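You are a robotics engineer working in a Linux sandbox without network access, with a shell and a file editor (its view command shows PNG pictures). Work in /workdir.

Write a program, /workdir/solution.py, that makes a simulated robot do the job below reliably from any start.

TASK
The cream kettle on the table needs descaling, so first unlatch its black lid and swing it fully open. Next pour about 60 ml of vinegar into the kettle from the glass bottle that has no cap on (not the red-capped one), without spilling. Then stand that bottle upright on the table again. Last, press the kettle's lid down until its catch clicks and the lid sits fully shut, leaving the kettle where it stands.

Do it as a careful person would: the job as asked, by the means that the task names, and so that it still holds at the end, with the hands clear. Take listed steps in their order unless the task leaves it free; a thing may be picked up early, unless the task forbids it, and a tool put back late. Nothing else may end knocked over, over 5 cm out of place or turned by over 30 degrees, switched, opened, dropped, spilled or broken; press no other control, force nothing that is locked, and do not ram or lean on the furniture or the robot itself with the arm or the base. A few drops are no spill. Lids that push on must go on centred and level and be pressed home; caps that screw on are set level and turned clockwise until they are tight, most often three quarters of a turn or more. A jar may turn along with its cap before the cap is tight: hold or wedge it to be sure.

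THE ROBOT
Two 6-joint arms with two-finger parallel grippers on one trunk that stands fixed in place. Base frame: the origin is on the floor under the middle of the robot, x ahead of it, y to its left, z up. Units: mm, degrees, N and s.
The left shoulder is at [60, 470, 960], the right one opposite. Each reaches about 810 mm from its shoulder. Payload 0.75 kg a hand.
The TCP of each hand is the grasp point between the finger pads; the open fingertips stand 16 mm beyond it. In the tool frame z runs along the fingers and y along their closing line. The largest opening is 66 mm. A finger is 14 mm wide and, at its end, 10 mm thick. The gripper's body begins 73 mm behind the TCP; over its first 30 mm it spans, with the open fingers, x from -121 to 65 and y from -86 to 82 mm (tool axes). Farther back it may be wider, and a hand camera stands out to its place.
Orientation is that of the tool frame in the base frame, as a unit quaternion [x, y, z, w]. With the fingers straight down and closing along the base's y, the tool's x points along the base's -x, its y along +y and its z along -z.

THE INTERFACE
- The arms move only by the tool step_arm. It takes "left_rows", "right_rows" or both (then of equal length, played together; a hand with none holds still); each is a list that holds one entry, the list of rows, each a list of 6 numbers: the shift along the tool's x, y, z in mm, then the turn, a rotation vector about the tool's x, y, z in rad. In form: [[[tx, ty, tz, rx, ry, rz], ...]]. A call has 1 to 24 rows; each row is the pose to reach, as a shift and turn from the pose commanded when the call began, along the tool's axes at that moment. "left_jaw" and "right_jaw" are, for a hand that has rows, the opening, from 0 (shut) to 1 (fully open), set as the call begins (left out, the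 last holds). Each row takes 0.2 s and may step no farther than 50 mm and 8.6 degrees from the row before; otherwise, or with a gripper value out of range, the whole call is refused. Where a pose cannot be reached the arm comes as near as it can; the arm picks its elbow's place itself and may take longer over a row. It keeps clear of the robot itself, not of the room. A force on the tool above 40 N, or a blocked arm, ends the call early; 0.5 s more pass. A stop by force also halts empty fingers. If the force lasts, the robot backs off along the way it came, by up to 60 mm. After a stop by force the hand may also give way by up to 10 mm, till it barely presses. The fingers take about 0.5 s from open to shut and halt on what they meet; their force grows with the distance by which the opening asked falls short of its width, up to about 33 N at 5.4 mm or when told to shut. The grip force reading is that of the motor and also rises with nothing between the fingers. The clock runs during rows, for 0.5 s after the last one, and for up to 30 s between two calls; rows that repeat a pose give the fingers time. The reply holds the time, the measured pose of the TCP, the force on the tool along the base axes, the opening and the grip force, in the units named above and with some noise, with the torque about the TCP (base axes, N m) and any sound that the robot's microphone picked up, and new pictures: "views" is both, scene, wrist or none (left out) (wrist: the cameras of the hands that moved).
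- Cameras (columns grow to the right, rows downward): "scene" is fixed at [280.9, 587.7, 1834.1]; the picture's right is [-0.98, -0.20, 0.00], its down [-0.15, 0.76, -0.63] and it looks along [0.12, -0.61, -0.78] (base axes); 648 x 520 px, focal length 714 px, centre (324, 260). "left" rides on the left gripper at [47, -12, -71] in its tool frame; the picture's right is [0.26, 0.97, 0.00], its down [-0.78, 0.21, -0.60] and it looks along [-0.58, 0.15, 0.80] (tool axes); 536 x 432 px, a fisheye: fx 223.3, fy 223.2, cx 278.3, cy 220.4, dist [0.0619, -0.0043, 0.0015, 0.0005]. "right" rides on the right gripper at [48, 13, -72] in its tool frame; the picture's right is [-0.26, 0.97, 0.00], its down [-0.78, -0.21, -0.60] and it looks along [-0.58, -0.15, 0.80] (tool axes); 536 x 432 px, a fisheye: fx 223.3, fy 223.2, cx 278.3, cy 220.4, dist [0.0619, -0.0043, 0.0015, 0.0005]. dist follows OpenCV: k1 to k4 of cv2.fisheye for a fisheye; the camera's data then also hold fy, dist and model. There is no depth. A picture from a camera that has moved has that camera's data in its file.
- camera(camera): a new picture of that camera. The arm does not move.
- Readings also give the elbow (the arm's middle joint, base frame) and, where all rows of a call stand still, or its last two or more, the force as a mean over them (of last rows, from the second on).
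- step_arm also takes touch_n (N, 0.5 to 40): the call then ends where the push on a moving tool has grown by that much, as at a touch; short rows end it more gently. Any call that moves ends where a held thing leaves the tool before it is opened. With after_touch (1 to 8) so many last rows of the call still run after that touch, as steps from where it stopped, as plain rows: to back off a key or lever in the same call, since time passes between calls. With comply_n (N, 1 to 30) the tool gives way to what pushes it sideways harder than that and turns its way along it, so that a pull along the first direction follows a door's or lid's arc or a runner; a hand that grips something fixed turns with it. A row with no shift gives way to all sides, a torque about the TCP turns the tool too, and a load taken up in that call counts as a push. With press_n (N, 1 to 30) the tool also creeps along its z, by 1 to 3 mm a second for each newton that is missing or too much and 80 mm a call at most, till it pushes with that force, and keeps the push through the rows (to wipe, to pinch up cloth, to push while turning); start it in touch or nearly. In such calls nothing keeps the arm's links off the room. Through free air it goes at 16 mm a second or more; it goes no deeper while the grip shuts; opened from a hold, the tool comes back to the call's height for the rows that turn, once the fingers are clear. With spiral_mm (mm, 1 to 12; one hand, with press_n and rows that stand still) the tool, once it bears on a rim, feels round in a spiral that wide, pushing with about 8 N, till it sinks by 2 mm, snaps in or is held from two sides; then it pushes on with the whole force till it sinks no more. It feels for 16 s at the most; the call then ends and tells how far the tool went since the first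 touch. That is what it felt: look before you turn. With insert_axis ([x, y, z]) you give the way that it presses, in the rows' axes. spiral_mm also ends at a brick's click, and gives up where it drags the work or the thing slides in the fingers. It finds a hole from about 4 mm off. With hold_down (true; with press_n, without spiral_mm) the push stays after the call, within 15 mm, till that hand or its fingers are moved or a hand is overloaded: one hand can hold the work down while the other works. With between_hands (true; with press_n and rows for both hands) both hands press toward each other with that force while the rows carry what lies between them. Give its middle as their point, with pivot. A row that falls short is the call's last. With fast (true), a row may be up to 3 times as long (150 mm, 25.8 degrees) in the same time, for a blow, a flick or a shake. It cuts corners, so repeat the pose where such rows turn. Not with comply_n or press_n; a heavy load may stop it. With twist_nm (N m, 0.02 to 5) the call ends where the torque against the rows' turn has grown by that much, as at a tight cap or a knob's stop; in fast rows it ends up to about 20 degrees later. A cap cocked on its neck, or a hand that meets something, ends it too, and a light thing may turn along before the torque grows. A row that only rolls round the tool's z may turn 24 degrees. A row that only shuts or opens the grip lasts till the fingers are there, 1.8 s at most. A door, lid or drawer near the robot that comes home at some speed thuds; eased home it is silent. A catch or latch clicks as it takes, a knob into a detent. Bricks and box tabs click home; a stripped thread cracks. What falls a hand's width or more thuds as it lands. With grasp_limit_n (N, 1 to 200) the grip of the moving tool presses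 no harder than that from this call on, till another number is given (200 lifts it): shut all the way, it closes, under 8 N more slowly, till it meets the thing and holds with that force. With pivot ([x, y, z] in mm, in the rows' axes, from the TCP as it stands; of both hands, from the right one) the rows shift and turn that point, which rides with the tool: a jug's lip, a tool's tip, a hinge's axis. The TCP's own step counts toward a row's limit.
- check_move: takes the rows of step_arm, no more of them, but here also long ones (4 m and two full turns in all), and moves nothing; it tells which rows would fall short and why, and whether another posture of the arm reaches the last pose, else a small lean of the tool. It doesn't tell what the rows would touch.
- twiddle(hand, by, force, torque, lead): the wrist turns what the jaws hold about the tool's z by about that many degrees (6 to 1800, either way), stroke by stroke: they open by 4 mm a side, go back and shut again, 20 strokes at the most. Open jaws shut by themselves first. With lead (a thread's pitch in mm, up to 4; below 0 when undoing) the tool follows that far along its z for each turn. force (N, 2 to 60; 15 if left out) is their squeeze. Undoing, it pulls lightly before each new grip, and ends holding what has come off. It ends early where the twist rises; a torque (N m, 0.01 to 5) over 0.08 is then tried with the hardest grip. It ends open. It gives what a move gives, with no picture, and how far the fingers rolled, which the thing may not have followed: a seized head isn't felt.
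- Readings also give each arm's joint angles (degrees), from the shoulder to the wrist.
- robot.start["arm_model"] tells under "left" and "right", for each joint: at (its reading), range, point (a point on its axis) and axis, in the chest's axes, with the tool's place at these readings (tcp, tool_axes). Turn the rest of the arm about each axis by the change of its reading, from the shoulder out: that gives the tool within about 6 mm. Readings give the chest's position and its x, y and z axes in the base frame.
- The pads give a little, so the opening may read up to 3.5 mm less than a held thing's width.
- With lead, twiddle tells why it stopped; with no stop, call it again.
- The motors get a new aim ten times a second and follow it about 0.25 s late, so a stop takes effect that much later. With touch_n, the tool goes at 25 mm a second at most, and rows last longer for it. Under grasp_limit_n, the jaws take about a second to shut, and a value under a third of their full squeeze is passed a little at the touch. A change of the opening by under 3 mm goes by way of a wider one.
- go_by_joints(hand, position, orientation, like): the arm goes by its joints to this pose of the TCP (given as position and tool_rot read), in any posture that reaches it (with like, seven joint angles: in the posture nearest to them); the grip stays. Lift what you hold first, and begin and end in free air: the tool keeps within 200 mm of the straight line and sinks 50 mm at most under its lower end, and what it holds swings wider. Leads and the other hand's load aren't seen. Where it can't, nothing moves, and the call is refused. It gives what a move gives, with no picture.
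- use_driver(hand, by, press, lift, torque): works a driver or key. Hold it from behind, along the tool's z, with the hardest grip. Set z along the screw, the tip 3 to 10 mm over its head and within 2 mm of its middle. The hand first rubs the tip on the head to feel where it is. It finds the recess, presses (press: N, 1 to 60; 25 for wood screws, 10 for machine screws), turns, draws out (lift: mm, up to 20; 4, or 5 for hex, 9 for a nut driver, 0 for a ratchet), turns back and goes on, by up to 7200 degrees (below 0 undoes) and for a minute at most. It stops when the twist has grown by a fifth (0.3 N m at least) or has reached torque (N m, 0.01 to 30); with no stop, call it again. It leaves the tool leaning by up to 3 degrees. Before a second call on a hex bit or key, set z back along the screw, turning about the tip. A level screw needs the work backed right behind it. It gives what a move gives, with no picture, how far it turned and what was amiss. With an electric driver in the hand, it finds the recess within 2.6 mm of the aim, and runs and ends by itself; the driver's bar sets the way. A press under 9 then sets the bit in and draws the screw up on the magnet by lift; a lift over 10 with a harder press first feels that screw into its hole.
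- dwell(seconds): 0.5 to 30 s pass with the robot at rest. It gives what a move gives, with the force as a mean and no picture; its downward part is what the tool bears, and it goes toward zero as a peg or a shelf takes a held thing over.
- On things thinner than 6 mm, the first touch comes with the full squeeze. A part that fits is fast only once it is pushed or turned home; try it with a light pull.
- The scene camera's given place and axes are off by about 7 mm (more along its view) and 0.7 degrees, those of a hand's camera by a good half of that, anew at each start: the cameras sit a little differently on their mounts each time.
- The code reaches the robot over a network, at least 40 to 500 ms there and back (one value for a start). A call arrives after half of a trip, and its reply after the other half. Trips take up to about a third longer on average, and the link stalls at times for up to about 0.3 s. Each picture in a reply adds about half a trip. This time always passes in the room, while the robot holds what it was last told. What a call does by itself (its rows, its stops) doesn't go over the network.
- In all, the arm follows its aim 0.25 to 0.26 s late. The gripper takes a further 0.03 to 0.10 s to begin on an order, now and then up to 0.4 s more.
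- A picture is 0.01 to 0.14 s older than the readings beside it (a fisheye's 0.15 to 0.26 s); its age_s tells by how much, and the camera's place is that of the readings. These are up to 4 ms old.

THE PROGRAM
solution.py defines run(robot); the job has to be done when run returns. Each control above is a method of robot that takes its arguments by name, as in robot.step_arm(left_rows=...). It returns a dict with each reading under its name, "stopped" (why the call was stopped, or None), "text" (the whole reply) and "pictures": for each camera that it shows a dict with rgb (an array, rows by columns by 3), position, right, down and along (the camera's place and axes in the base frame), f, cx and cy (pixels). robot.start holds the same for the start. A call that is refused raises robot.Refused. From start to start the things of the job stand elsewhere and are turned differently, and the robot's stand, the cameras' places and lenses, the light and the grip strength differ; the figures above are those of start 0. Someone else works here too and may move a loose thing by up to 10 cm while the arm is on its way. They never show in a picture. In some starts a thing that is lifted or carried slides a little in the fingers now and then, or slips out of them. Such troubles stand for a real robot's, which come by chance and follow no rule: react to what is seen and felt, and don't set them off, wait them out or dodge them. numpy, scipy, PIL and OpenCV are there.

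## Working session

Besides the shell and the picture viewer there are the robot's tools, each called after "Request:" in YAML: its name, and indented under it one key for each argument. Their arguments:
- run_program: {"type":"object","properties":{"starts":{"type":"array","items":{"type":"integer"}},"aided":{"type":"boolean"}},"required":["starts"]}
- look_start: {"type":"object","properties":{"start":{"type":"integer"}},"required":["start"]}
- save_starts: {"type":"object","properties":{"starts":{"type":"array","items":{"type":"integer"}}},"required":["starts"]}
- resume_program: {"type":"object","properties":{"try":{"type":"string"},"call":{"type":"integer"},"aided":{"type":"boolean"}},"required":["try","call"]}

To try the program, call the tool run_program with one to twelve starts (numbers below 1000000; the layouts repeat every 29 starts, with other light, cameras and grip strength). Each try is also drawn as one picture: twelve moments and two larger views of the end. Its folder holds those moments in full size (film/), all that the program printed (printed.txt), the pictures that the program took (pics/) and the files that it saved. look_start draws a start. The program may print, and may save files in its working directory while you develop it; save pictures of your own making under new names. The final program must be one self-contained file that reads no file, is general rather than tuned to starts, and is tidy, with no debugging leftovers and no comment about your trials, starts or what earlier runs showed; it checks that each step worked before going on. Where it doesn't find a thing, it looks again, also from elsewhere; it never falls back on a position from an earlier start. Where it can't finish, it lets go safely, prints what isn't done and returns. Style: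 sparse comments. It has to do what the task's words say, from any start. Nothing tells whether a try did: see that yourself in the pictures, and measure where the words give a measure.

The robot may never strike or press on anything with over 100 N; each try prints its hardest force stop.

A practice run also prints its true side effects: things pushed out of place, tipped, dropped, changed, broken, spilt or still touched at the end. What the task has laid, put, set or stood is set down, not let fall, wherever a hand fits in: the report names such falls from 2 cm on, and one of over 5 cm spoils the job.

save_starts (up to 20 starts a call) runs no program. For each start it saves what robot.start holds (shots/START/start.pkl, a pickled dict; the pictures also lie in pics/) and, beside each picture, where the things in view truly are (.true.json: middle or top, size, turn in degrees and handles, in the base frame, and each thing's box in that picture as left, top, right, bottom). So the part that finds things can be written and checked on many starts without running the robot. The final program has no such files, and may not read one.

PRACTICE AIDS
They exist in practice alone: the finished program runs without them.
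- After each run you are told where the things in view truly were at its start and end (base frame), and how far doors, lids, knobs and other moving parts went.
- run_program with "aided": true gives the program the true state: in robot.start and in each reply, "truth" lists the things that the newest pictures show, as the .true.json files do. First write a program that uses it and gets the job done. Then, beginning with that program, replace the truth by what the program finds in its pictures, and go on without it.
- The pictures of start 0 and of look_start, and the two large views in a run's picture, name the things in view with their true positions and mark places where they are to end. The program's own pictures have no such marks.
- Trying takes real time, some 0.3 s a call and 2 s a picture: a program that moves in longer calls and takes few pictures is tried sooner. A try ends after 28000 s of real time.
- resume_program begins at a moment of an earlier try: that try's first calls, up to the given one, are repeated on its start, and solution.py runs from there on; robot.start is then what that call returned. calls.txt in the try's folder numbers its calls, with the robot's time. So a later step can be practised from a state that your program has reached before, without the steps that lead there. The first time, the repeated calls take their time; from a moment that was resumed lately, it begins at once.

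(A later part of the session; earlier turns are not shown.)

View /workdir/work/v.png

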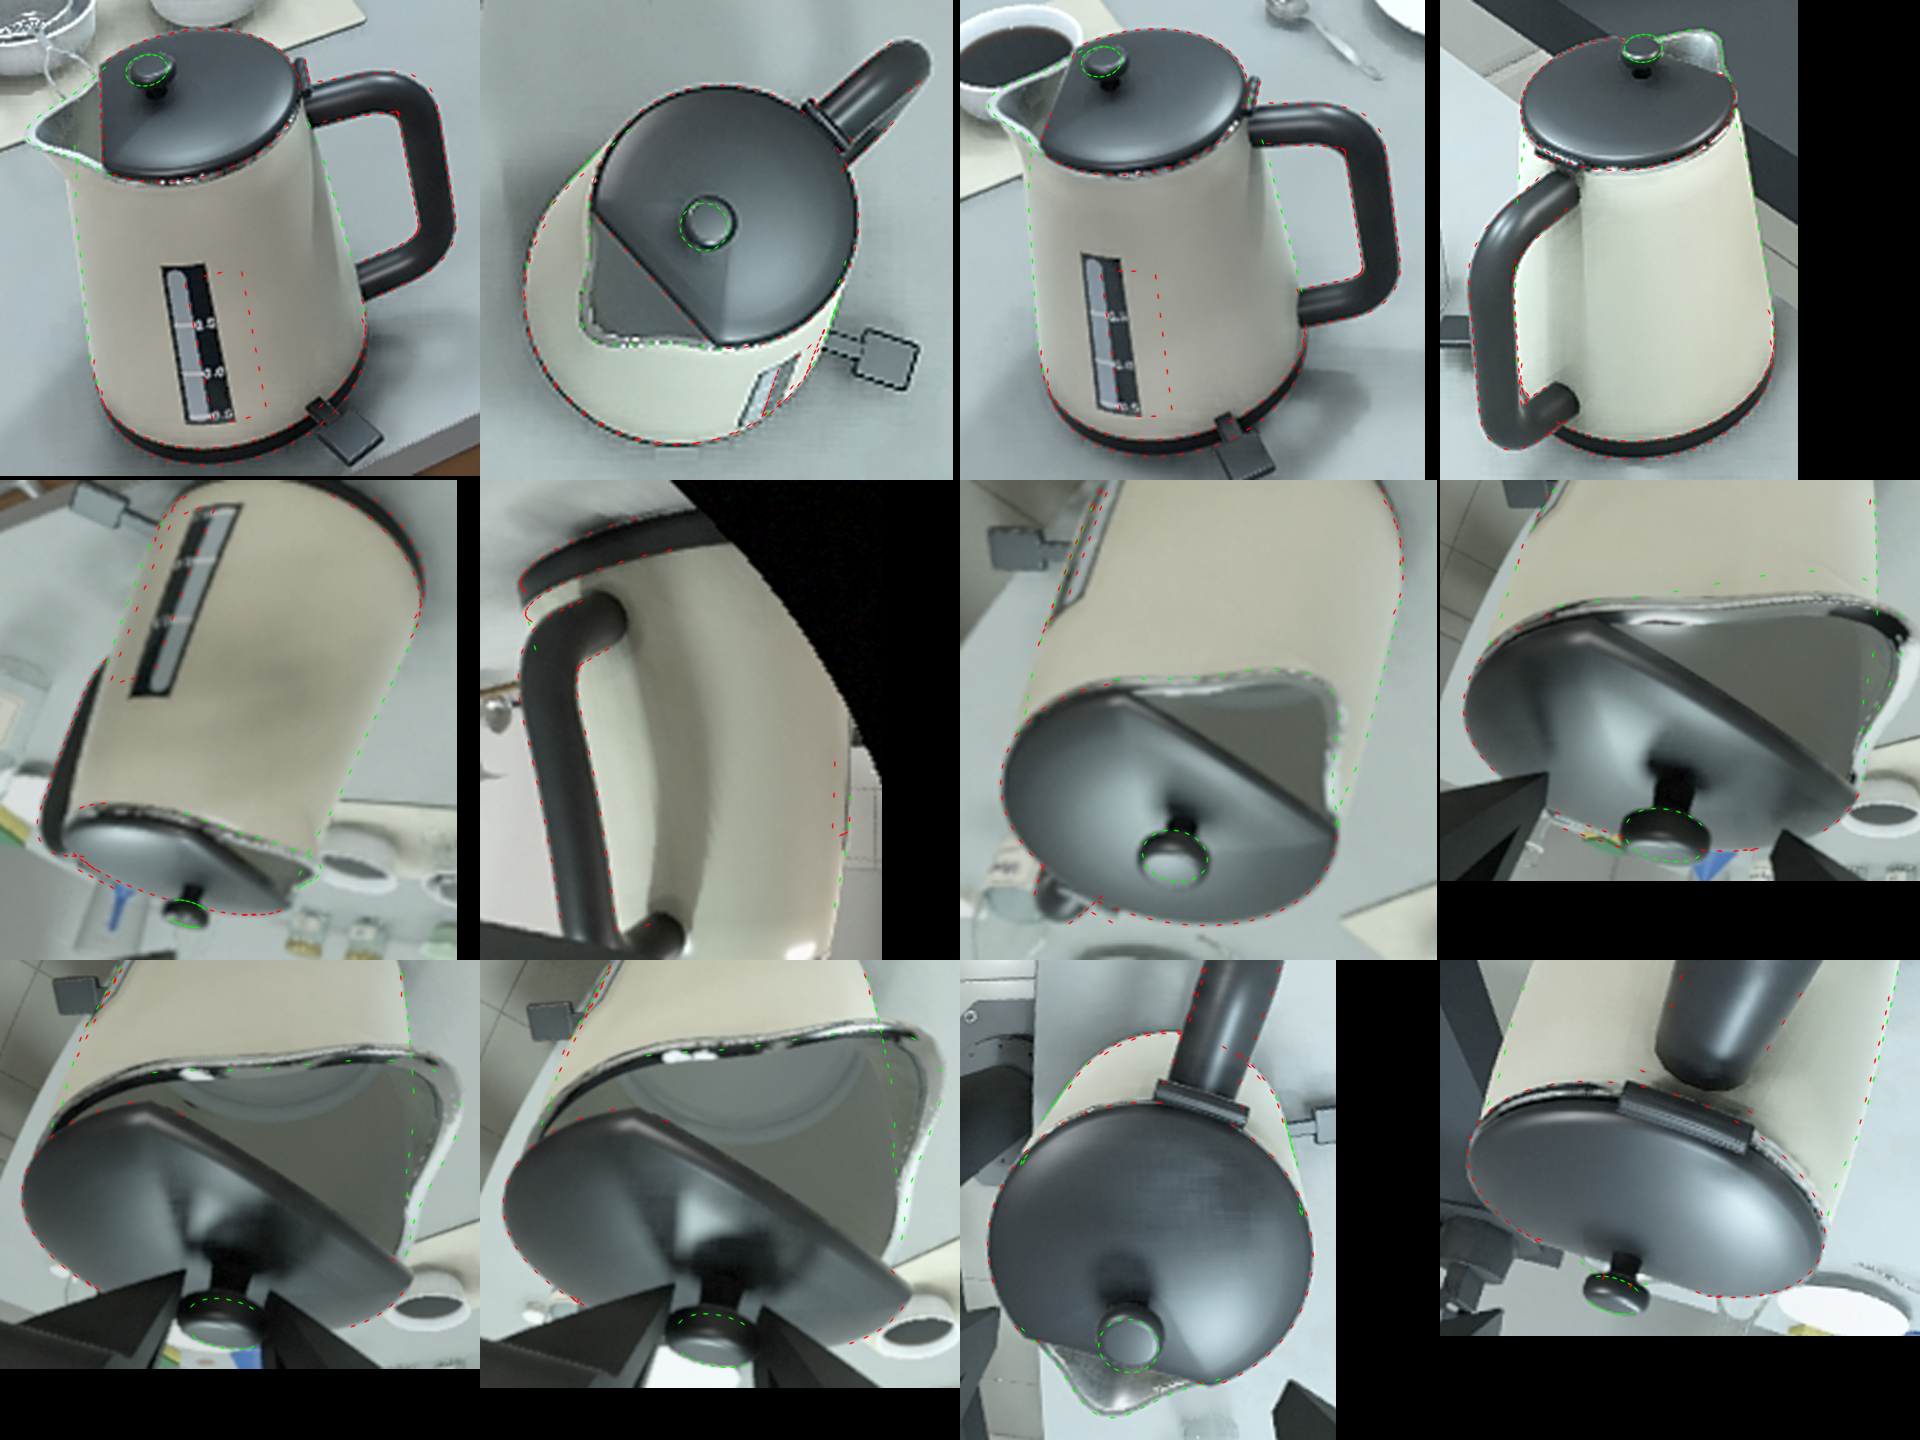

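```bash
cd /workdir; ls; ls work; wc -l work/*.py; cat work/base.py work/kin.py
```

```text
pics
runs
shots
solution.py
start0
work
base.py
cal_f.py
cal_f2.py
cal_f3.py
cal_f4.py
cal_k.py
e1.py
e2.py
e3.py
edge.py
fing.pkl
kin.py
kmodel.py
kp.pkl
m0.png
m1.png
m2.png
m3.png
m4.png
m5.png
mont.py
solid.py
summ.py
t_lens.py
t_lid.py
util.py
v.png
v2.png
view.py
  118 work/base.py
   40 work/cal_f.py
   56 work/cal_f2.py
   35 work/cal_f3.py
   31 work/cal_f4.py
   57 work/cal_k.py
   29 work/e1.py
   36 work/e2.py
   37 work/e3.py
  139 work/edge.py
   57 work/kin.py
   76 work/kmodel.py
   13 work/mont.py
   60 work/solid.py
   16 work/summ.py
   11 work/t_lens.py
   37 work/t_lid.py
   40 work/util.py
   34 work/view.py
  922 total
import math, pickle, time
import cv2
import numpy as np
from scipy.spatial.transform import Rotation

np.set_printoptions(suppress=True, linewidth=200)
UP = np.array([0.0, 0.0, 1.0])


def unit(v):
    v = np.asarray(v, float)
    return v / np.linalg.norm(v)


def turn(axis, deg):
    return cv2.Rodrigues(unit(axis) * math.radians(deg))[0]


def rotvec(R):
    return Rotation.from_matrix(R).as_rotvec()


def pose(R=np.eye(3), p=(0, 0, 0)):
    T = np.eye(4)
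    T[:3, :3], T[:3, 3] = R, p
    return T


def inv(T):
    return pose(T[:3, :3].T, -T[:3, :3].T @ T[:3, 3])


def apply(T, pts):
    return np.asarray(pts, float) @ T[:3, :3].T + T[:3, 3]


def heading(deg):
    return np.array([math.cos(math.radians(deg)), math.sin(math.radians(deg)), 0.0])


def tool_axes(azimuth, dip, roll=0.0):
    """Fingers point along the azimuth, dipped below the horizon; unrolled, the camera is underneath."""
    level = np.array([[0, 0, 1], [0, 1, 0], [-1, 0, 0]], float)
    return turn(UP, azimuth) @ turn([0, 1, 0], dip) @ level @ turn(UP, roll)


def between(A, B, s):
    R = A[:3, :3] @ cv2.Rodrigues(rotvec(A[:3, :3].T @ B[:3, :3]) * s)[0]
    return pose(R, A[:3, 3] + s * (B[:3, 3] - A[:3, 3]))


def gap(A, B):
    return np.linalg.norm(A[:3, 3] - B[:3, 3]), math.degrees(np.linalg.norm(rotvec(A[:3, :3].T @ B[:3, :3])))


class Arm:
    def __init__(self, robot, side, log):
        self.robot, self.side, self.log = robot, side, log
        self.take(robot.start)
        self.cmd = self.at.copy()

    def take(self, r):
        s = self.side
        self.r = r
        self.at = pose(Rotation.from_quat(r[s + '_tool_rot']).as_matrix(), r[s + '_position'])
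        self.q = np.delete(r[s + '_joint angles'], 2) * SIGNS[s]
        self.force = np.array(r[s + '_wrist_force'])
        self.opening = r[s + '_opening']

    def step(self, poses, jaw=None, tag='', **kw):
        rows = []
        for T in poses:
            D = inv(self.cmd) @ T
            rows.append([float(v) for v in (*D[:3, 3], *rotvec(D[:3, :3]))])
        kw[self.side + '_rows'] = [rows]
        if jaw is not None:
            kw[self.side + '_jaw'] = jaw
        r = self.robot.step_arm(**kw)
        self.take(r)
        self.short = bool(r['stopped']) or 'out of reach' in r['text']
        self.cmd = self.at.copy() if self.short else poses[-1].copy()
        self.note(tag, r)
        return r

    def note(self, tag, r):
        self.log.append((self.side, tag, self.cmd.copy(), r))
        D = self.at[:3, 3] - self.cmd[:3, 3]
        print(len(self.log), self.side, tag, 't', r['clock'], 'at', self.at[:3, 3].round(1), 'err', D.round(1),
              np.degrees(rotvec(self.at[:3, :3] @ self.cmd[:3, :3].T)).round(1), 'F', self.force, 'open', self.opening,
              r[self.side + '_finger_force'], 'q', self.q, r['stopped'], [l for l in r['text'].split('\n') if not l.startswith(('left_', 'right_', 'chest', 'clock', 'left joints', 'right joints'))])

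    def move(self, T, mm=30, deg=6, **kw):
        d, a = gap(self.cmd, T)
        n = max(1, math.ceil(max(d / mm, a / deg)))
        path = [between(self.cmd, T, (i + 1) / n) for i in range(n)]
        views = kw.pop('views', None)
        for i in range(0, n, 24):
            if views and i + 24 >= n:
                kw['views'] = views
            r = self.step(path[i:i + 24], **kw)
            if self.short:
                break
        return r

    def joints_to(self, T, like=None, tag=''):
        kw = {} if like is None else {'like': [float(v) for v in np.insert(like * SIGNS[self.side], 2, 0)]}
        r = self.robot.go_by_joints(hand=self.side, position=[float(v) for v in T[:3, 3]],
                                    orientation=[float(v) for v in Rotation.from_matrix(T[:3, :3]).as_quat()], **kw)
        self.take(r)
        self.cmd = T.copy()
        self.note(tag, r)
        return r

    def look(self, cam=None, tag=''):
        r = self.robot.camera(camera=cam or self.side)
        self.log.append((cam or self.side, tag, self.cmd.copy(), r))
        print(len(self.log), 'look', cam or self.side, tag, [(t['name'], t.get('now'), t['centre']) for t in r.get('truth', []) if t['name'] in ('kettle lid', 'vinegar bottle', 'kettle')])
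        return r['pictures'][cam or self.side]

SHOULDER = {'left': np.array([60.0, 470.0, 960.0]), 'right': np.array([60.0, -470.0, 960.0])}
UPPER, FORE, HAND = (60.0, 300.0), 300.0, 200.0
LOW = np.array([-175, -104, 2, -175, -105, -175.0])
HIGH = np.array([175, 70, 178, 175, 126, 175.0])
SIGNS = {'left': np.array([-1, 1, 1, -1, 1, -1.0]), 'right': np.ones(6)}
LEVEL = np.array([[0, 0, 1], [0, 1, 0], [-1, 0, 0]], float)
X, Y = np.array([1.0, 0, 0]), np.array([0, 1.0, 0])


def forward(side, q):
    """Tool pose, elbow and wrist for six joint angles."""
    R = turn(UP, q[0]) @ turn(Y, q[1])
    elbow = SHOULDER[side] + R @ [UPPER[0], 0, UPPER[1]]
    R = R @ turn(Y, q[2] - 90)
    wrist = elbow + R[:, 0] * FORE
    R = R @ turn(X, q[3]) @ turn(Y, q[4]) @ turn(X, q[5])
    return pose(R @ LEVEL, wrist + R[:, 0] * HAND), elbow, wrist


def postures(side, T):
    """The joint angles, elbow up and within their ranges, that reach a tool pose."""
    w = T[:3, 3] - HAND * T[:3, 2] - SHOULDER[side]
    out, d, upper = math.hypot(w[0], w[1]), np.linalg.norm(w), math.hypot(*UPPER)
    if not 60 < d < upper + FORE - 1:
        return []
    lean = math.degrees(math.atan2(*UPPER))
    a0 = math.degrees(math.atan2(w[1], w[0]))
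    a1 = math.degrees(math.atan2(out, w[2]) - math.acos((upper ** 2 + d * d - FORE ** 2) / (2 * upper * d))) - lean
    a2 = 180 - math.degrees(math.acos((upper ** 2 + FORE ** 2 - d * d) / (2 * upper * FORE))) + lean
    M = (turn(UP, a0) @ turn(Y, a1 + a2 - 90)).T @ T[:3, :3] @ LEVEL.T
    found = []
    for s in (1, -1):
        wrist = np.degrees([math.atan2(s * M[1, 0], -s * M[2, 0]), s * math.acos(np.clip(M[0, 0], -1, 1)),
                            math.atan2(s * M[0, 1], s * M[0, 2])])
        q = np.array([a0, a1, a2, *wrist])
        if np.all(q > LOW) and np.all(q < HIGH):
            found.append(q)
    return found


def follow(side, path, q):
    """Joint angles along a path of poses, or None where the arm cannot follow it smoothly."""
    qs = []
    for T in path:
        options = postures(side, T)
        if not options:
            return None
        q = min(options, key=lambda o: np.abs(o - q).sum())
        qs.append(q)
    return np.array(qs)


def line(A, B, mm=30.0, deg=6.0):
    d, a = gap(A, B)
    n = max(1, math.ceil(max(d / mm, a / deg)))
    return [between(A, B, (i + 1) / n) for i in range(n)]
```

```bash
cd /workdir; cat work/solid.py work/view.py work/edge.py
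```

```text
TABLE = 820.0
HINGE, KNOB, OPEN = np.array([58.0, 0, 199.0]), np.array([-16.0, 0, 223.0]), 82.0
BODY = np.array([[0, 76], [12, 76], [14, 78], [30, 78], [185, 58], [196, 58.0]])
HANDLE = np.array([[55, 180], [100, 180], [113, 175], [121, 163], [126, 75], [121, 58], [108, 50], [72, 45.0]])
BOTTLE = np.array([[0, 29], [105, 29], [120, 26], [150, 14], [160, 13], [183, 14.0]])


def lid_frame(deg):
    return pose(p=HINGE) @ pose(turn(Y, deg)) @ pose(p=-HINGE)


def to_revolved(P, profile):
    r, z = np.hypot(P[..., 0], P[..., 1]), P[..., 2]
    side = r - np.interp(z, profile[:, 0], profile[:, 1])
    ends = np.maximum(profile[0, 0] - z, z - profile[-1, 0])
    return np.hypot(np.maximum(side, 0), np.maximum(ends, 0)) + np.minimum(np.maximum(side, ends), 0)


def to_segment(P, a, b):
    a, b = np.asarray(a, float), np.asarray(b, float)
    s = np.clip((P - a) @ (b - a) / ((b - a) @ (b - a)), 0, 1)
    return np.linalg.norm(P - a - s[..., None] * (b - a), axis=-1)


def to_pot(P):
    """Distance to the kettle without its lid, for points in the kettle's frame."""
    d = to_revolved(P, BODY)
    bar = np.insert(HANDLE[[0, 1, 3, 4, 6, 7]], 1, 0, axis=1)
    for a, b in zip(bar, bar[1:]):
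        d = np.minimum(d, to_segment(P, a, b) - 12)
    for y in (-22, 22):
        d = np.minimum(d, to_segment(P, [-45, y, 185], [-74, 0, 190]) - 9)
    return np.minimum(d, to_segment(P, [35, -66, 22], [56, -106, 22]) - 16)


def to_lid(P, deg, knob=True):
    P = apply(inv(lid_frame(deg)), P)
    d = np.maximum(to_revolved(P, np.array([[196, 57], [203, 57], [207, 42], [211, 10.0]])), -38 - P[..., 0])
    if knob:
        d = np.minimum(d, np.linalg.norm(P - KNOB, axis=-1) - 11)
    return d


def block(lo, hi, step=16):
    axes = [np.linspace(a, b, max(2, math.ceil((b - a) / step) + 1)) for a, b in zip(lo, hi)]
    P = np.stack(np.meshgrid(*axes, indexing='ij'), -1).reshape(-1, 3)
    return P[((P == lo) | (P == hi)).any(1)]


def finger_points(opening):
    rows = []
    for z in np.linspace(17, -73, 9):
        half, thick = np.interp(-z, [-17, 45, 73], [6, 25, 25]), np.interp(-z, [-17, 45, 73], [8, 26, 34])
        rows += [[x, s * (opening / 2 + y), z] for x in (-half, half) for y in (0, thick) for s in (-1, 1)]
    return np.array(rows)


PALM = np.vstack([block((-35, -86, -103), (35, 86, -73)), block((-121, -26, -140), (-35, 26, -88)),
                  block((35, -30, -100), (65, 30, -64)), block((-32, -28, -235), (32, 28, -103), 30)])

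class View:
    """One picture with its lens; T places the camera in the base frame."""

    def __init__(self, pic):
        self.rgb = np.asarray(pic['rgb'])
        axes = np.column_stack([pic['right'], pic['down'], pic['along']])
        self.T = pose(Rotation.from_matrix(axes).as_matrix(), pic['position'])
        self.f = np.array([pic['f'], pic.get('fy', pic['f'])])
        self.c = np.array([pic['cx'], pic['cy']])
        self.dist = pic['dist'] if pic.get('model') == 'fisheye' else None
        self.smooth = cv2.GaussianBlur(self.rgb.astype(np.float32), (0, 0), 0.6)

    def pixels(self, P):
        """Pixels of points given in the camera's frame."""
        P = np.asarray(P, float)
        if self.dist is None:
            return P[..., :2] / np.maximum(P[..., 2:], 1.0) * self.f + self.c
        r = np.maximum(np.hypot(P[..., 0], P[..., 1]), 1e-9)
        t = np.arctan2(r, P[..., 2])
        k = self.dist
        bent = t * (1 + t * t * (k[0] + t * t * (k[1] + t * t * (k[2] + t * t * k[3]))))
        return P[..., :2] * (bent / r)[..., None] * self.f + self.c

    def rays(self, uv):
        xy = (np.asarray(uv, float) - self.c) / self.f
        if self.dist is None:
            d = np.concatenate([xy, np.ones_like(xy[..., :1])], -1)
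            return d / np.linalg.norm(d, axis=-1, keepdims=True)
        r = np.maximum(np.hypot(xy[..., 0], xy[..., 1]), 1e-9)
        k, t = self.dist, r.copy()
        for _ in range(12):
            t = r / (1 + t * t * (k[0] + t * t * (k[1] + t * t * (k[2] + t * t * k[3]))))
        return np.concatenate([xy * (np.sin(t) / r)[..., None], np.cos(t)[..., None]], -1)

def norm(v):
    return v / np.maximum(np.linalg.norm(v, axis=-1, keepdims=True), 1e-9)


def edges(P, along, bright, signed=True, weight=1.0, part=0):
    """Rows of outline points: place, tangent, the way to the brighter side, whether that is known, weight."""
    P = np.atleast_2d(P)
    rest = [np.broadcast_to(v, (len(P), n)) for v, n in ((along, 3), (bright, 3), (float(signed), 1), (weight, 1), (part, 1))]
    return np.hstack([P, *rest])


def moved(T, E):
    return np.hstack([apply(T, E[:, :3]), E[:, 3:6] @ T[:3, :3].T, E[:, 6:9] @ T[:3, :3].T, E[:, 9:]])


def spaced(points, n):
    """n points along a polyline, with their tangents."""
    points = np.asarray(points, float)
    s = np.r_[0, np.cumsum(np.linalg.norm(np.diff(points, axis=0), axis=1))]
    at = lambda t: np.column_stack([np.interp(t, s, c) for c in points.T])
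    t, h = (np.arange(n) + 0.5) / n * s[-1], s[-1] / n / 2
    return at(t), norm(at(t + h) - at(t - h))


def circle(r, z, n, lo=0.0, hi=360.0):
    """Points, tangents and outward directions of a level arc."""
    a = np.radians(lo + (np.arange(n) + 0.5) / n * (hi - lo))
    out = np.column_stack([np.cos(a), np.sin(a), 0 * a])
    return out * r + UP * z, np.cross(UP, out), out


def flanks(profile, n, eye, **kw):
    """Both sides of a surface of revolution, given as (z, r) pairs, as seen from the eye."""
    zr, t = spaced(profile, n)
    z, r, nr, nz = zr[:, 0], zr[:, 1], t[:, 0], -t[:, 1]
    c = (r - nz * (eye[2] - z) / np.maximum(nr, 1e-6)) / max(math.hypot(eye[0], eye[1]), 1e-6)
    parts = []
    for s in (-1, 1):
        a = math.atan2(eye[1], eye[0]) + s * np.arccos(np.clip(c, -1, 1))
        out = np.column_stack([np.cos(a), np.sin(a), 0 * a])
        P, N = out * r[:, None] + UP * z[:, None], out * nr[:, None] + UP * nz[:, None]
        E = edges(P, norm(np.cross(N, eye - P)), N, **kw)
        E[:, 10] *= np.abs(c) < 0.98
        parts.append(E)
    return np.vstack(parts)


def tube(C, along, radius, eye, sides=(-1, 1), **kw):
    to_eye = eye - C
    flat = to_eye - along * np.sum(to_eye * along, 1, keepdims=True)
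    k = np.minimum(radius / np.linalg.norm(flat, axis=1, keepdims=True), 0.99)
    parts = []
    for s in sides:
        N = s * norm(np.cross(along, to_eye)) * np.sqrt(1 - k * k) + norm(flat) * k
        E = edges(C + radius * N, along, N, **kw)
        E[:, 10] *= np.linalg.norm(flat, axis=1) > 0.35 * np.linalg.norm(to_eye, axis=1)
        parts.append(E)
    return np.vstack(parts)


def in_picture(view, E):
    """Pixels and unit normals (to the brighter side) of an outline given in the camera's frame."""
    uv = view.pixels(E[:, :3])
    t = norm(view.pixels(E[:, :3] + 0.5 * E[:, 3:6]) - uv)
    n = np.column_stack([t[:, 1], -t[:, 0]])
    side = np.sum((view.pixels(E[:, :3] + 0.5 * E[:, 6:9]) - uv) * n, 1)
    return uv, n * np.where(side < 0, -1, 1)[:, None]


def sample(image, uv):
    uv = uv.astype(np.float32)
    return cv2.remap(image, uv[..., 0], uv[..., 1], cv2.INTER_LINEAR, borderMode=cv2.BORDER_REPLICATE)


def nearest_edges(view, E, reach, contrast):
    """For each outline point: where the likeliest edge lies along its normal, and how clear it is."""
    uv, n = in_picture(view, E)
    s = np.arange(-reach - 1.5, reach + 1.6, 0.5)
    t = np.column_stack([-n[:, 1], n[:, 0]])
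    across = uv[:, None] + s[:, None] * n[:, None]
    prof = sum(sample(view.smooth, across + k * t[:, None]) for k in (-1.2, 0, 1.2)) / 3
    step = prof[:, 4:] - prof[:, :-4]
    raw = np.where(E[:, 9:10] > 0, step.mean(2), np.sqrt((step ** 2).mean(2)))
    clear = np.clip(raw / ((prof[:, 4:] + prof[:, :-4]).mean(2) / 2 + 30) / contrast, 0, None)[:, 1:-1]
    clear = clear / np.sqrt(1 + clear ** 2)
    a, b, c = raw[:, :-2], raw[:, 1:-1], raw[:, 2:]
    where = s[3:-3] + 0.25 * np.clip((a - c) / np.minimum(a - 2 * b + c, -1e-6), -1, 1)
    merit = ((b >= a) & (b > c)) * clear ** 2 * np.exp(-1.5 * (where / reach) ** 2)
    k, rows = merit.argmax(1), np.arange(len(E))
    return uv + where[rows, k, None] * n, n, (merit[rows, k] > 0) * clear[rows, k] ** 2


MOUNT = {s: pose(Rotation.from_matrix([[0.256 * k, -0.7758, -0.5769], [0.9667, 0.2054 * k, 0.1526 * k],
                                       [0, -0.5967, 0.8025]]).as_matrix(), [48.2, -12.7 * k, -72.5])
         for s, k in (('left', 1), ('right', -1))}


def nudge(x):
    return pose(cv2.Rodrigues(np.radians(x[3:6]))[0], x[:3])


def on_finger(s, opening, x, z, out=0.0):
    return [x, s * (opening / 2 + out + 0.085 * (16 - z)), z]


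def finger_edges(side, opening):
    far = 1 if side == 'left' else -1
    parts = []
    for s in (-1, 1):
        f = lambda *a: on_finger(s, opening, *a)
        pieces = [(f(-1.6, 16.1), f(-22.9, -48), [-1, -s / 2, 0], 16), (f(8.8, 16.1), f(-1.6, 16.1), [0, -0.3 * s, 1], 3)]
        if s == far:
            pieces += [(f(8.8, 16.1), f(22.2, -30), [1, 0, 0.3], 12), (f(4, -56), f(16, -56), UP, 4)]
        else:
            pieces += [(f(8.8, 16.1), f(22.2, -30, 5), [1, s / 2, 0.5], 12)]
        parts += [edges(*spaced([a, b], n), bright) for a, b, bright, n in pieces]
    return np.vstack(parts)


def finger_mask(view, mount, opening):
    """Where the hand's own fingers and the lens's border hide the scene."""
    mask = np.ones(view.rgb.shape[:2], np.uint8)
    if view.dist is None:
        return mask * 0
    cv2.circle(mask, tuple(int(c) for c in view.c), 262, 0, -1)
    shape = [(8.8, 16, 2), (22, -30, 8), (27, -40, 16), (30, -50, 22), (24, -72, 24), (-22, -72, 0), (-23, -48, 0), (-1.6, 16, 0)]
    for s in (-1, 1):
        for deep in (0, 1):
            corners = [on_finger(s, opening, x, z, out * deep) for x, z, out in shape + shape[:1]]
            uv = view.pixels(apply(inv(mount), spaced(corners, 150)[0]))
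            cv2.fillPoly(mask, [uv.round().astype(np.int32)], 1)
    return cv2.dilate(mask, np.ones((7, 7), np.uint8))


def unmasked(mask, uv):
    h, w = mask.shape
    inside = (uv > 3).all(-1) & (uv[..., 0] < w - 4) & (uv[..., 1] < h - 4)
    return inside & (mask[np.clip(uv[..., 1].astype(int), 0, h - 1), np.clip(uv[..., 0].astype(int), 0, w - 1)] == 0)
```

```bash
cd /workdir; cat work/kmodel.py work/cal_k.py work/util.py work/mont.py
```

```text
KP = dict(r14=77, r30=77.5, r60=75, r100=70, r140=64.5, r170=60, r190=57.5, band=13, rband=76.5, rfoot=75,
          lr=54, lz=201, lt=3, chord=35, d45=206, d30=209.5, d15=211, kr=6.5, kz=222.5, kt=4.5, stem=5,
          ht=11, hz0=180, hz1=180, hx1=104, hx2=120, hz2=165, hx3=125.5, hz3=75, hx4=108, hz4=50, hz5=45,
          ga=9.5, g0=35, g1=135, bw=16, br=4, bx=58, bz=199, sx=80, s15=73, s30=61, s45=57, rim=57.5, rz=194.5, sz=196)

def kettle_edges(eye, deg, p=KP, n=1.0):
    prof = np.array([[14, p['r14']], [30, p['r30']], [60, p['r60']], [100, p['r100']], [140, p['r140']], [170, p['r170']], [190, p['r190']]])
    parts = [flanks(prof, 14, eye, signed=False, part=1)]
    P, t, out = circle(p['rband'], p['band'], 48)
    parts.append(edges(P, t, UP - 0.3 * out, part=2))
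    P, t, out = circle(p['rfoot'], 0, 48)
    parts.append(edges(P, t, out * 0.3 - UP, part=3))
    a, b, c, d = np.array([p['hx1'], p['hz1']]), np.array([p['hx2'], p['hz2']]), np.array([p['hx3'], p['hz3']]), np.array([p['hx4'], p['hz4']])
    def bend(a, da, b, db):
        k = np.linalg.solve(np.column_stack([da, -db]), b - a); m = a + k[0] * da
        return [(1 - s) ** 2 * a + 2 * s * (1 - s) * m + s * s * b for s in np.linspace(0, 1, 7)]
    s0, e0 = np.array([66, p['hz0']]), np.array([82, p['hz5']])
    path = np.array([s0] + bend(a, a - s0, b, c - b) + bend(c, c - b, d, e0 - d) + [e0])
    C, t = spaced(np.insert(path, 1, 0, axis=1), 28)
    parts.append(tube(C, t, p['ht'], eye, part=4))
    z = np.linspace(p['g0'] + 5, p['g1'] - 5, 8); r = np.interp(z, prof[:, 0], prof[:, 1]) + 0.5
    for s in (-1, 1):
        P = np.column_stack([0 * z + s * p['ga'], -np.sqrt(r * r - p['ga'] ** 2), z])
        parts.append(edges(P, norm(np.gradient(P, axis=0)), [s, 0, 0], part=5))
    for z, s in ((p['g0'], -1), (p['g1'], 1)):
        P, t, out = circle(np.interp(z, prof[:, 0], prof[:, 1]) + 0.5, z, 2, 264, 276)
        parts.append(edges(P, t, UP * s, part=5))
    ang = np.linspace(-50, 50, 41)
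    from scipy.interpolate import CubicSpline
    rr = CubicSpline([-55, -42, -26, -12, 0, 12, 26, 42, 55], [p['rim'], p['s45'], p['s30'], p['s15'], p['sx'], p['s15'], p['s30'], p['s45'], p['rim']])(ang)
    C, t = spaced(np.column_stack([-rr * np.cos(np.radians(ang)), rr * np.sin(np.radians(ang)), p['rz'] + (p['sz'] - p['rz']) * (rr - p['rim']) / 23]), 16)
    parts.append(tube(C, t, 2.0, eye, signed=False, weight=0.5, part=6))
    C, t, out = circle(p['rim'], p['rz'], 26, -130, 130)
    parts.append(tube(C, t, 2.0, eye, signed=False, weight=0.5 * (deg > 20), part=7))
    C, t = spaced([[p['bx'], -p['bw'], p['bz']], [p['bx'], p['bw'], p['bz']]], 4)
    parts.append(tube(C, t, p['br'], eye, part=8))
    L = lid_frame(deg); e = apply(inv(L), eye); lid = []
    half = math.degrees(math.acos(-p['chord'] / p['lr']))
    C, t, out = circle(p['lr'], p['lz'], 36, -half, half)
    lid.append(tube(C, t, p['lt'], e, part=10))
    w = math.sqrt(p['lr'] ** 2 - p['chord'] ** 2)
    C, t = spaced([[-p['chord'], -w, p['lz']], [-p['chord'], w, p['lz']]], 9)
    lid.append(tube(C, t, p['lt'], e, part=11))
    D = flanks(np.array([[p['lz'] + p['lt'], p['lr']], [p['d45'], 45], [p['d30'], 30], [p['d15'], 15]]), 8, e, part=12)
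    D[:, 10] *= D[:, 0] > -p['chord']
    lid.append(D)
    a = np.radians(np.linspace(-85, 85, 11))
    head = np.column_stack([p['kz'] + p['kt'] * np.sin(a), p['kr'] + p['kt'] * np.cos(a)])
    at = pose(p=[KNOB[0], 0, 0]); ek = e - at[:3, 3]
    C, t, out = circle(p['kr'], p['kz'], 16)
    lid.append(moved(at, tube(C, t, p['kt'], ek, signed=False, part=13)))
    lid.append(moved(at, flanks(np.array([[211, p['stem']], [218, p['stem']]]), 2, ek, part=14)))
    return np.vstack(parts + [moved(L, np.vstack(lid))])

def kettle_visible(E, eye, deg, p=KP):
    prof = np.array([[0, p['rfoot'] - 1], [11, p['rband'] - 1.5], [14, p['r14']], [30, p['r30']], [60, p['r60']], [100, p['r100']], [140, p['r140']], [170, p['r170']], [194, p['r190'] - 1]])
    part = E[:, 11]
    start = E[:, :3] + 1.5 * norm(E[:, 6:9])
    mark = np.isin(part, (2, 3, 5))
    start[mark] = E[mark, :3] + 2 * norm(E[mark, :3] * [1, 1, 0])
    ray = norm(eye - start)
    t = np.r_[-np.arange(130, 0, -5.0), 0, np.arange(3, 170, 5.0)]
    Q = start[:, None] + t[:, None] * ray[:, None]
    body = to_revolved(Q, prof) < -0.5
    bar = np.insert(np.array([[55, p['hz0']], [p['hx1'] + 4, p['hz1']], [p['hx2'], p['hz2'] + 2], [p['hx3'], p['hz3'] - 6], [p['hx4'] + 4, p['hz4']], [72, p['hz5']]]), 1, 0, axis=1)
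    dark = np.min([to_segment(Q, a, b) for a, b in zip(bar, bar[1:])], 0) < p['ht'] - 2
    Lq = apply(inv(lid_frame(deg)), Q)
    plate = np.array([[p['lz'] - p['lt'], p['lr']], [p['lz'], p['lr'] + p['lt'] - .5], [p['lz'] + p['lt'] - .5, p['lr']], [p['d45'] - .5, 45], [p['d30'] - .5, 30], [p['d15'] - .5, 15]])
    lid = (to_revolved(Lq, plate) < 0) & (Lq[..., 0] > -p['chord'] - p['lt'])
    knob = np.hypot(np.maximum(np.hypot(Lq[..., 0] - KNOB[0], Lq[..., 1]) - p['kr'], 0), Lq[..., 2] - p['kz']) < p['kt']
    front = t >= 0
    hidden = (body | dark | lid | knob)[:, front].any(1)
    onlid = (dark | lid | knob)[:, ~front].any(1) & ~body[:, (t < 0) & (t > -8)].any(1) & ~mark
    inward = (np.sum(E[:, 6:8] * E[:, :2], 1) < 0) & np.isin(part, (6, 7))
    inward |= (part == 13) & knob.any(1)
    return ~hidden & ~inward, onlid
import sys; sys.path.insert(0,'/workdir/work')
from util import *
exec(open('/workdir/work/kmodel.py').read())
from scipy.optimize import least_squares
FX=pickle.load(open('/workdir/work/fing.pkl','rb'))[1]
def mount_of(i,c):
    s,t=start(i); v=View(s['pictures'][c]); E=finger_edges(c,66); x=np.zeros(6); S=np.array([3,2,5,.35,.35,.35])
    for reach in (22,16,10,6,4,3):
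        q,n,w=nearest_edges(v,moved(inv(MOUNT[c]@nudge(x)),E),reach,.6)
        x=least_squares(lambda x:np.r_[np.sqrt(w)*np.sum((v.pixels(apply(inv(MOUNT[c]@nudge(x)),E[:,:3]))-q)*n,1),x/S*reach/4],x,loss='cauchy',f_scale=reach/5).x
    return MOUNT[c]@nudge(x)
data=[]
for i in range(40):
    s,t=start(i); v=View(s['pictures']['scene']); K=kpose(t)
    data.append(dict(v=v,A=v.T,M=np.eye(4),K=K,deg=0,S=np.array([5,5,9,.5,.5,.5]),x=np.zeros(6),mask=finger_mask(v,None,0),name=f's{i}'))
def add_run(run,i,maxn=99):
    s,t=start(i); K=kpose(t); M={c:mount_of(i,c) for c in ('left','right')}; last=s; cnt=0
    for side,tag,cmd,r in pickle.load(open(f'/workdir/runs/{run}/log.pkl','rb')):
        if 'left_opening' in r: last=r; continue
        if side=='scene' or cnt>=maxn: continue
        tr={th['name']:th for th in r['truth']}
        if 'kettle' not in tr or 'kettle lid' not in tr: continue
        v=View(r['pictures'][side]); cnt+=1
        data.append(dict(v=v,A=tool(last,side),M=M[side],K=kpose(tr),deg=max(tr['kettle lid']['now'],0),S=np.array([6,6,6,3,3,3.]),x=np.zeros(6),mask=finger_mask(v,M[side],last[side+'_opening']),name=f'{run}{side}{cnt}'))
add_run('003_start0',0); add_run('004_start0',0,7); add_run('005_start9',9,7)
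def rel(d,x): return inv(d['A']@nudge(x)@d['M'])@d['K']
def model(d,p,x=None):
    T=rel(d,d['x'] if x is None else x); eye=inv(T)[:3,3]; E=kettle_edges(eye,d['deg'],p); vis,on=kettle_visible(E,eye,d['deg'],p)
    E[:,10]*=vis*np.where(on,0.3*(E[:,11]==13),1)*unmasked(d['mask'],d['v'].pixels(apply(T,E[:,:3])))
    return E,eye
def fit(d,p,reach):
    v=d['v']; E,eye=model(d,p); q,n,w=nearest_edges(v,moved(rel(d,d['x']),E),reach,0.25); w=w*E[:,10]
    d['x']=least_squares(lambda x:np.r_[np.sqrt(w)*np.sum((v.pixels(apply(rel(d,x),E[:,:3]))-q)*n,1),x/d['S']*reach/3],d['x'],loss='cauchy',f_scale=reach/4,max_nfev=10).x
    return E,eye,q,n,w
if __name__=='__main__':
    p=dict(KP)
    for d in data:
        for reach in (20,20,14,10,7,5): fit(d,p,reach)
    keys=[k for k in p if k not in('bx','bz','bw','rim','rz')]; p0=dict(p)
    for reach in (6,5,4,4,3,3,3):
        H=np.eye(len(keys))*1.0; g=np.array([p[k]-p0[k] for k in keys])*1.0; rs=[]
        for d in data:
            E,eye,q,n,w=fit(d,p,reach); v=d['v']; x=d['x']
            def res(P,x): return np.r_[np.sum((v.pixels(apply(rel(d,x),P))-q)*n,1),x/d['S']*1.5]
            r=res(E[:,:3],x); W=np.r_[w/(1+(r[:-6]/(reach/4))**2),np.ones(6)]
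            Jp=np.column_stack([(res(kettle_edges(eye,d['deg'],{**p,k:p[k]+.05})[:,:3],x)-r)/.05 for k in keys]); Jx=np.column_stack([(res(E[:,:3],x+np.eye(6)[j]*.01)-r)/.01 for j in range(6)])
            Jp=np.clip(np.nan_to_num(Jp),-8,8)
            WJx=Jx*W[:,None]; Hi=np.linalg.inv(Jx.T@WJx); C=Jp.T@WJx
            H+=Jp.T@(Jp*W[:,None])-C@Hi@C.T; g+=Jp.T@(W*r)-C@Hi@(WJx.T@r); rs.append((np.abs(r[:-6])<1)@w/max(E[:,10].sum(),1e-6))
        for k,s in zip(keys,np.linalg.solve(H,g)): p[k]-=np.clip(s*1.3,-3,3)
        print(reach,np.mean(rs).round(3))
    print({k:round(float(v),1) for k,v in p.items()})
    pickle.dump((p,[d['x'] for d in data]),open('/workdir/work/kp.pkl','wb'))
    for d,r in list(zip(data,rs))[40:]: print(d['name'],d['x'].round(1),round(r,2))
    print(np.round(rs[:40],2), np.std([d['x'] for d in data[:40]],0))
    sel=[data[j] for j in (1,2,5,25,43,46,49,52,54,55,56,58)]
    mont([overlay(d['v'],moved(rel(d,d['x']),model(d,p)[0]),size=480) for d in sel],4,'/workdir/work/v.png')
import json,pickle,numpy as np,cv2,sys,math
sys.path.insert(0,'/workdir/work')
from mont import mont
def start(i):
    s=pickle.load(open(f'/workdir/shots/{i}/start.pkl','rb'))
    t={}
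    for c in ['left','right','scene']:
        for th in json.load(open(f'/workdir/shots/{i}/pics/000_{c}.true.json'))['things']: t[th['name']]=th
    return s,t
def bgr(p): return p['rgb'][:,:,::-1].copy()
exec(open('/workdir/work/base.py').read()); exec(open('/workdir/work/view.py').read())
def tool(r,c): return pose(Rotation.from_quat(r[c+'_tool_rot']).as_matrix(),r[c+'_position'])
def drawbox(im,v,T,lo,hi,col,sc=1,off=(0,0)):
    import itertools
    C=np.array(list(itertools.product(*zip(lo,hi))),float)
    for i in range(8):
        for j in range(i):
            if (C[i]!=C[j]).sum()==1:
                P=C[i]+np.linspace(0,1,8)[:,None]*(C[j]-C[i])
                uv=(v.pixels(apply(inv(v.T)@T,P))-off+.5)*sc-.5
                cv2.polylines(im,[(uv*16).astype(np.int32)],False,col,1,cv2.LINE_AA,4)
def gam(im,g=0.55): return (255*(im/255.)**g).astype(np.uint8)
for f in ('kin','solid','edge'): exec(open(f'/workdir/work/{f}.py').read())
def kpose(t):
    c=t['kettle lid']['centre']; pv=np.array(t['kettle lid']['pivot'],float); k=np.array(t['kettle']['centre'],float)
    h=heading(t['kettle']['yaw']); p=((pv-58*h)+(k-28*h))/2
    return pose(turn(UP,t['kettle']['yaw']),[p[0],p[1],820])
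def nudge(x): return pose(cv2.Rodrigues(np.radians(x[3:6]))[0],x[:3])
def overlay(v,Ec,sc=3,crop=True,g=0.7,im=None,size=None):
    uv,n=in_picture(v,Ec); ok=Ec[:,10]>0; uv,n=uv[ok],n[ok]
    im=gam(v.rgb[:,:,::-1],g)
    lo=np.array([0,0])
    if crop:
        lo=np.maximum(uv.min(0)-12,0).astype(int); hi=np.minimum(uv.max(0)+12,im.shape[1::-1]).astype(int); im=im[lo[1]:hi[1],lo[0]:hi[0]]
    if size: sc=size/max(im.shape[:2])
    im=cv2.resize(im,None,fx=sc,fy=sc,interpolation=cv2.INTER_CUBIC)
    for p,m,sg in zip((uv-lo+.5)*sc-.5,n,Ec[ok,9]):
        t=np.array([-m[1],m[0]])*2.2
        cv2.line(im,tuple(((p-t)*16).astype(int)),tuple(((p+t)*16).astype(int)),(0,0,255) if sg else (0,255,0),1,cv2.LINE_AA,4)
    return im
import sys,cv2,numpy as np
def mont(ims,cols,out,scale=1.0):
    h=max(i.shape[0] for i in ims); w=max(i.shape[1] for i in ims)
    ims=[cv2.copyMakeBorder(i,0,h-i.shape[0],0,w-i.shape[1],0) for i in ims]
    while len(ims)%cols: ims.append(np.zeros_like(ims[0]))
    m=np.vstack([np.hstack(ims[i:i+cols]) for i in range(0,len(ims),cols)])
    if scale!=1: m=cv2.resize(m,None,fx=scale,fy=scale,interpolation=cv2.INTER_CUBIC if scale>1 else cv2.INTER_AREA)
    cv2.imwrite(out,m)
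if __name__=='__main__':
    ims=[]
    for f in sys.argv[4:]:
        i=cv2.imread(f); cv2.putText(i,f.split('/')[-1][:-4],(5,20),0,0.6,(0,0,255),2); ims.append(i)
    mont(ims,int(sys.argv[2]),sys.argv[1],float(sys.argv[3]))
```

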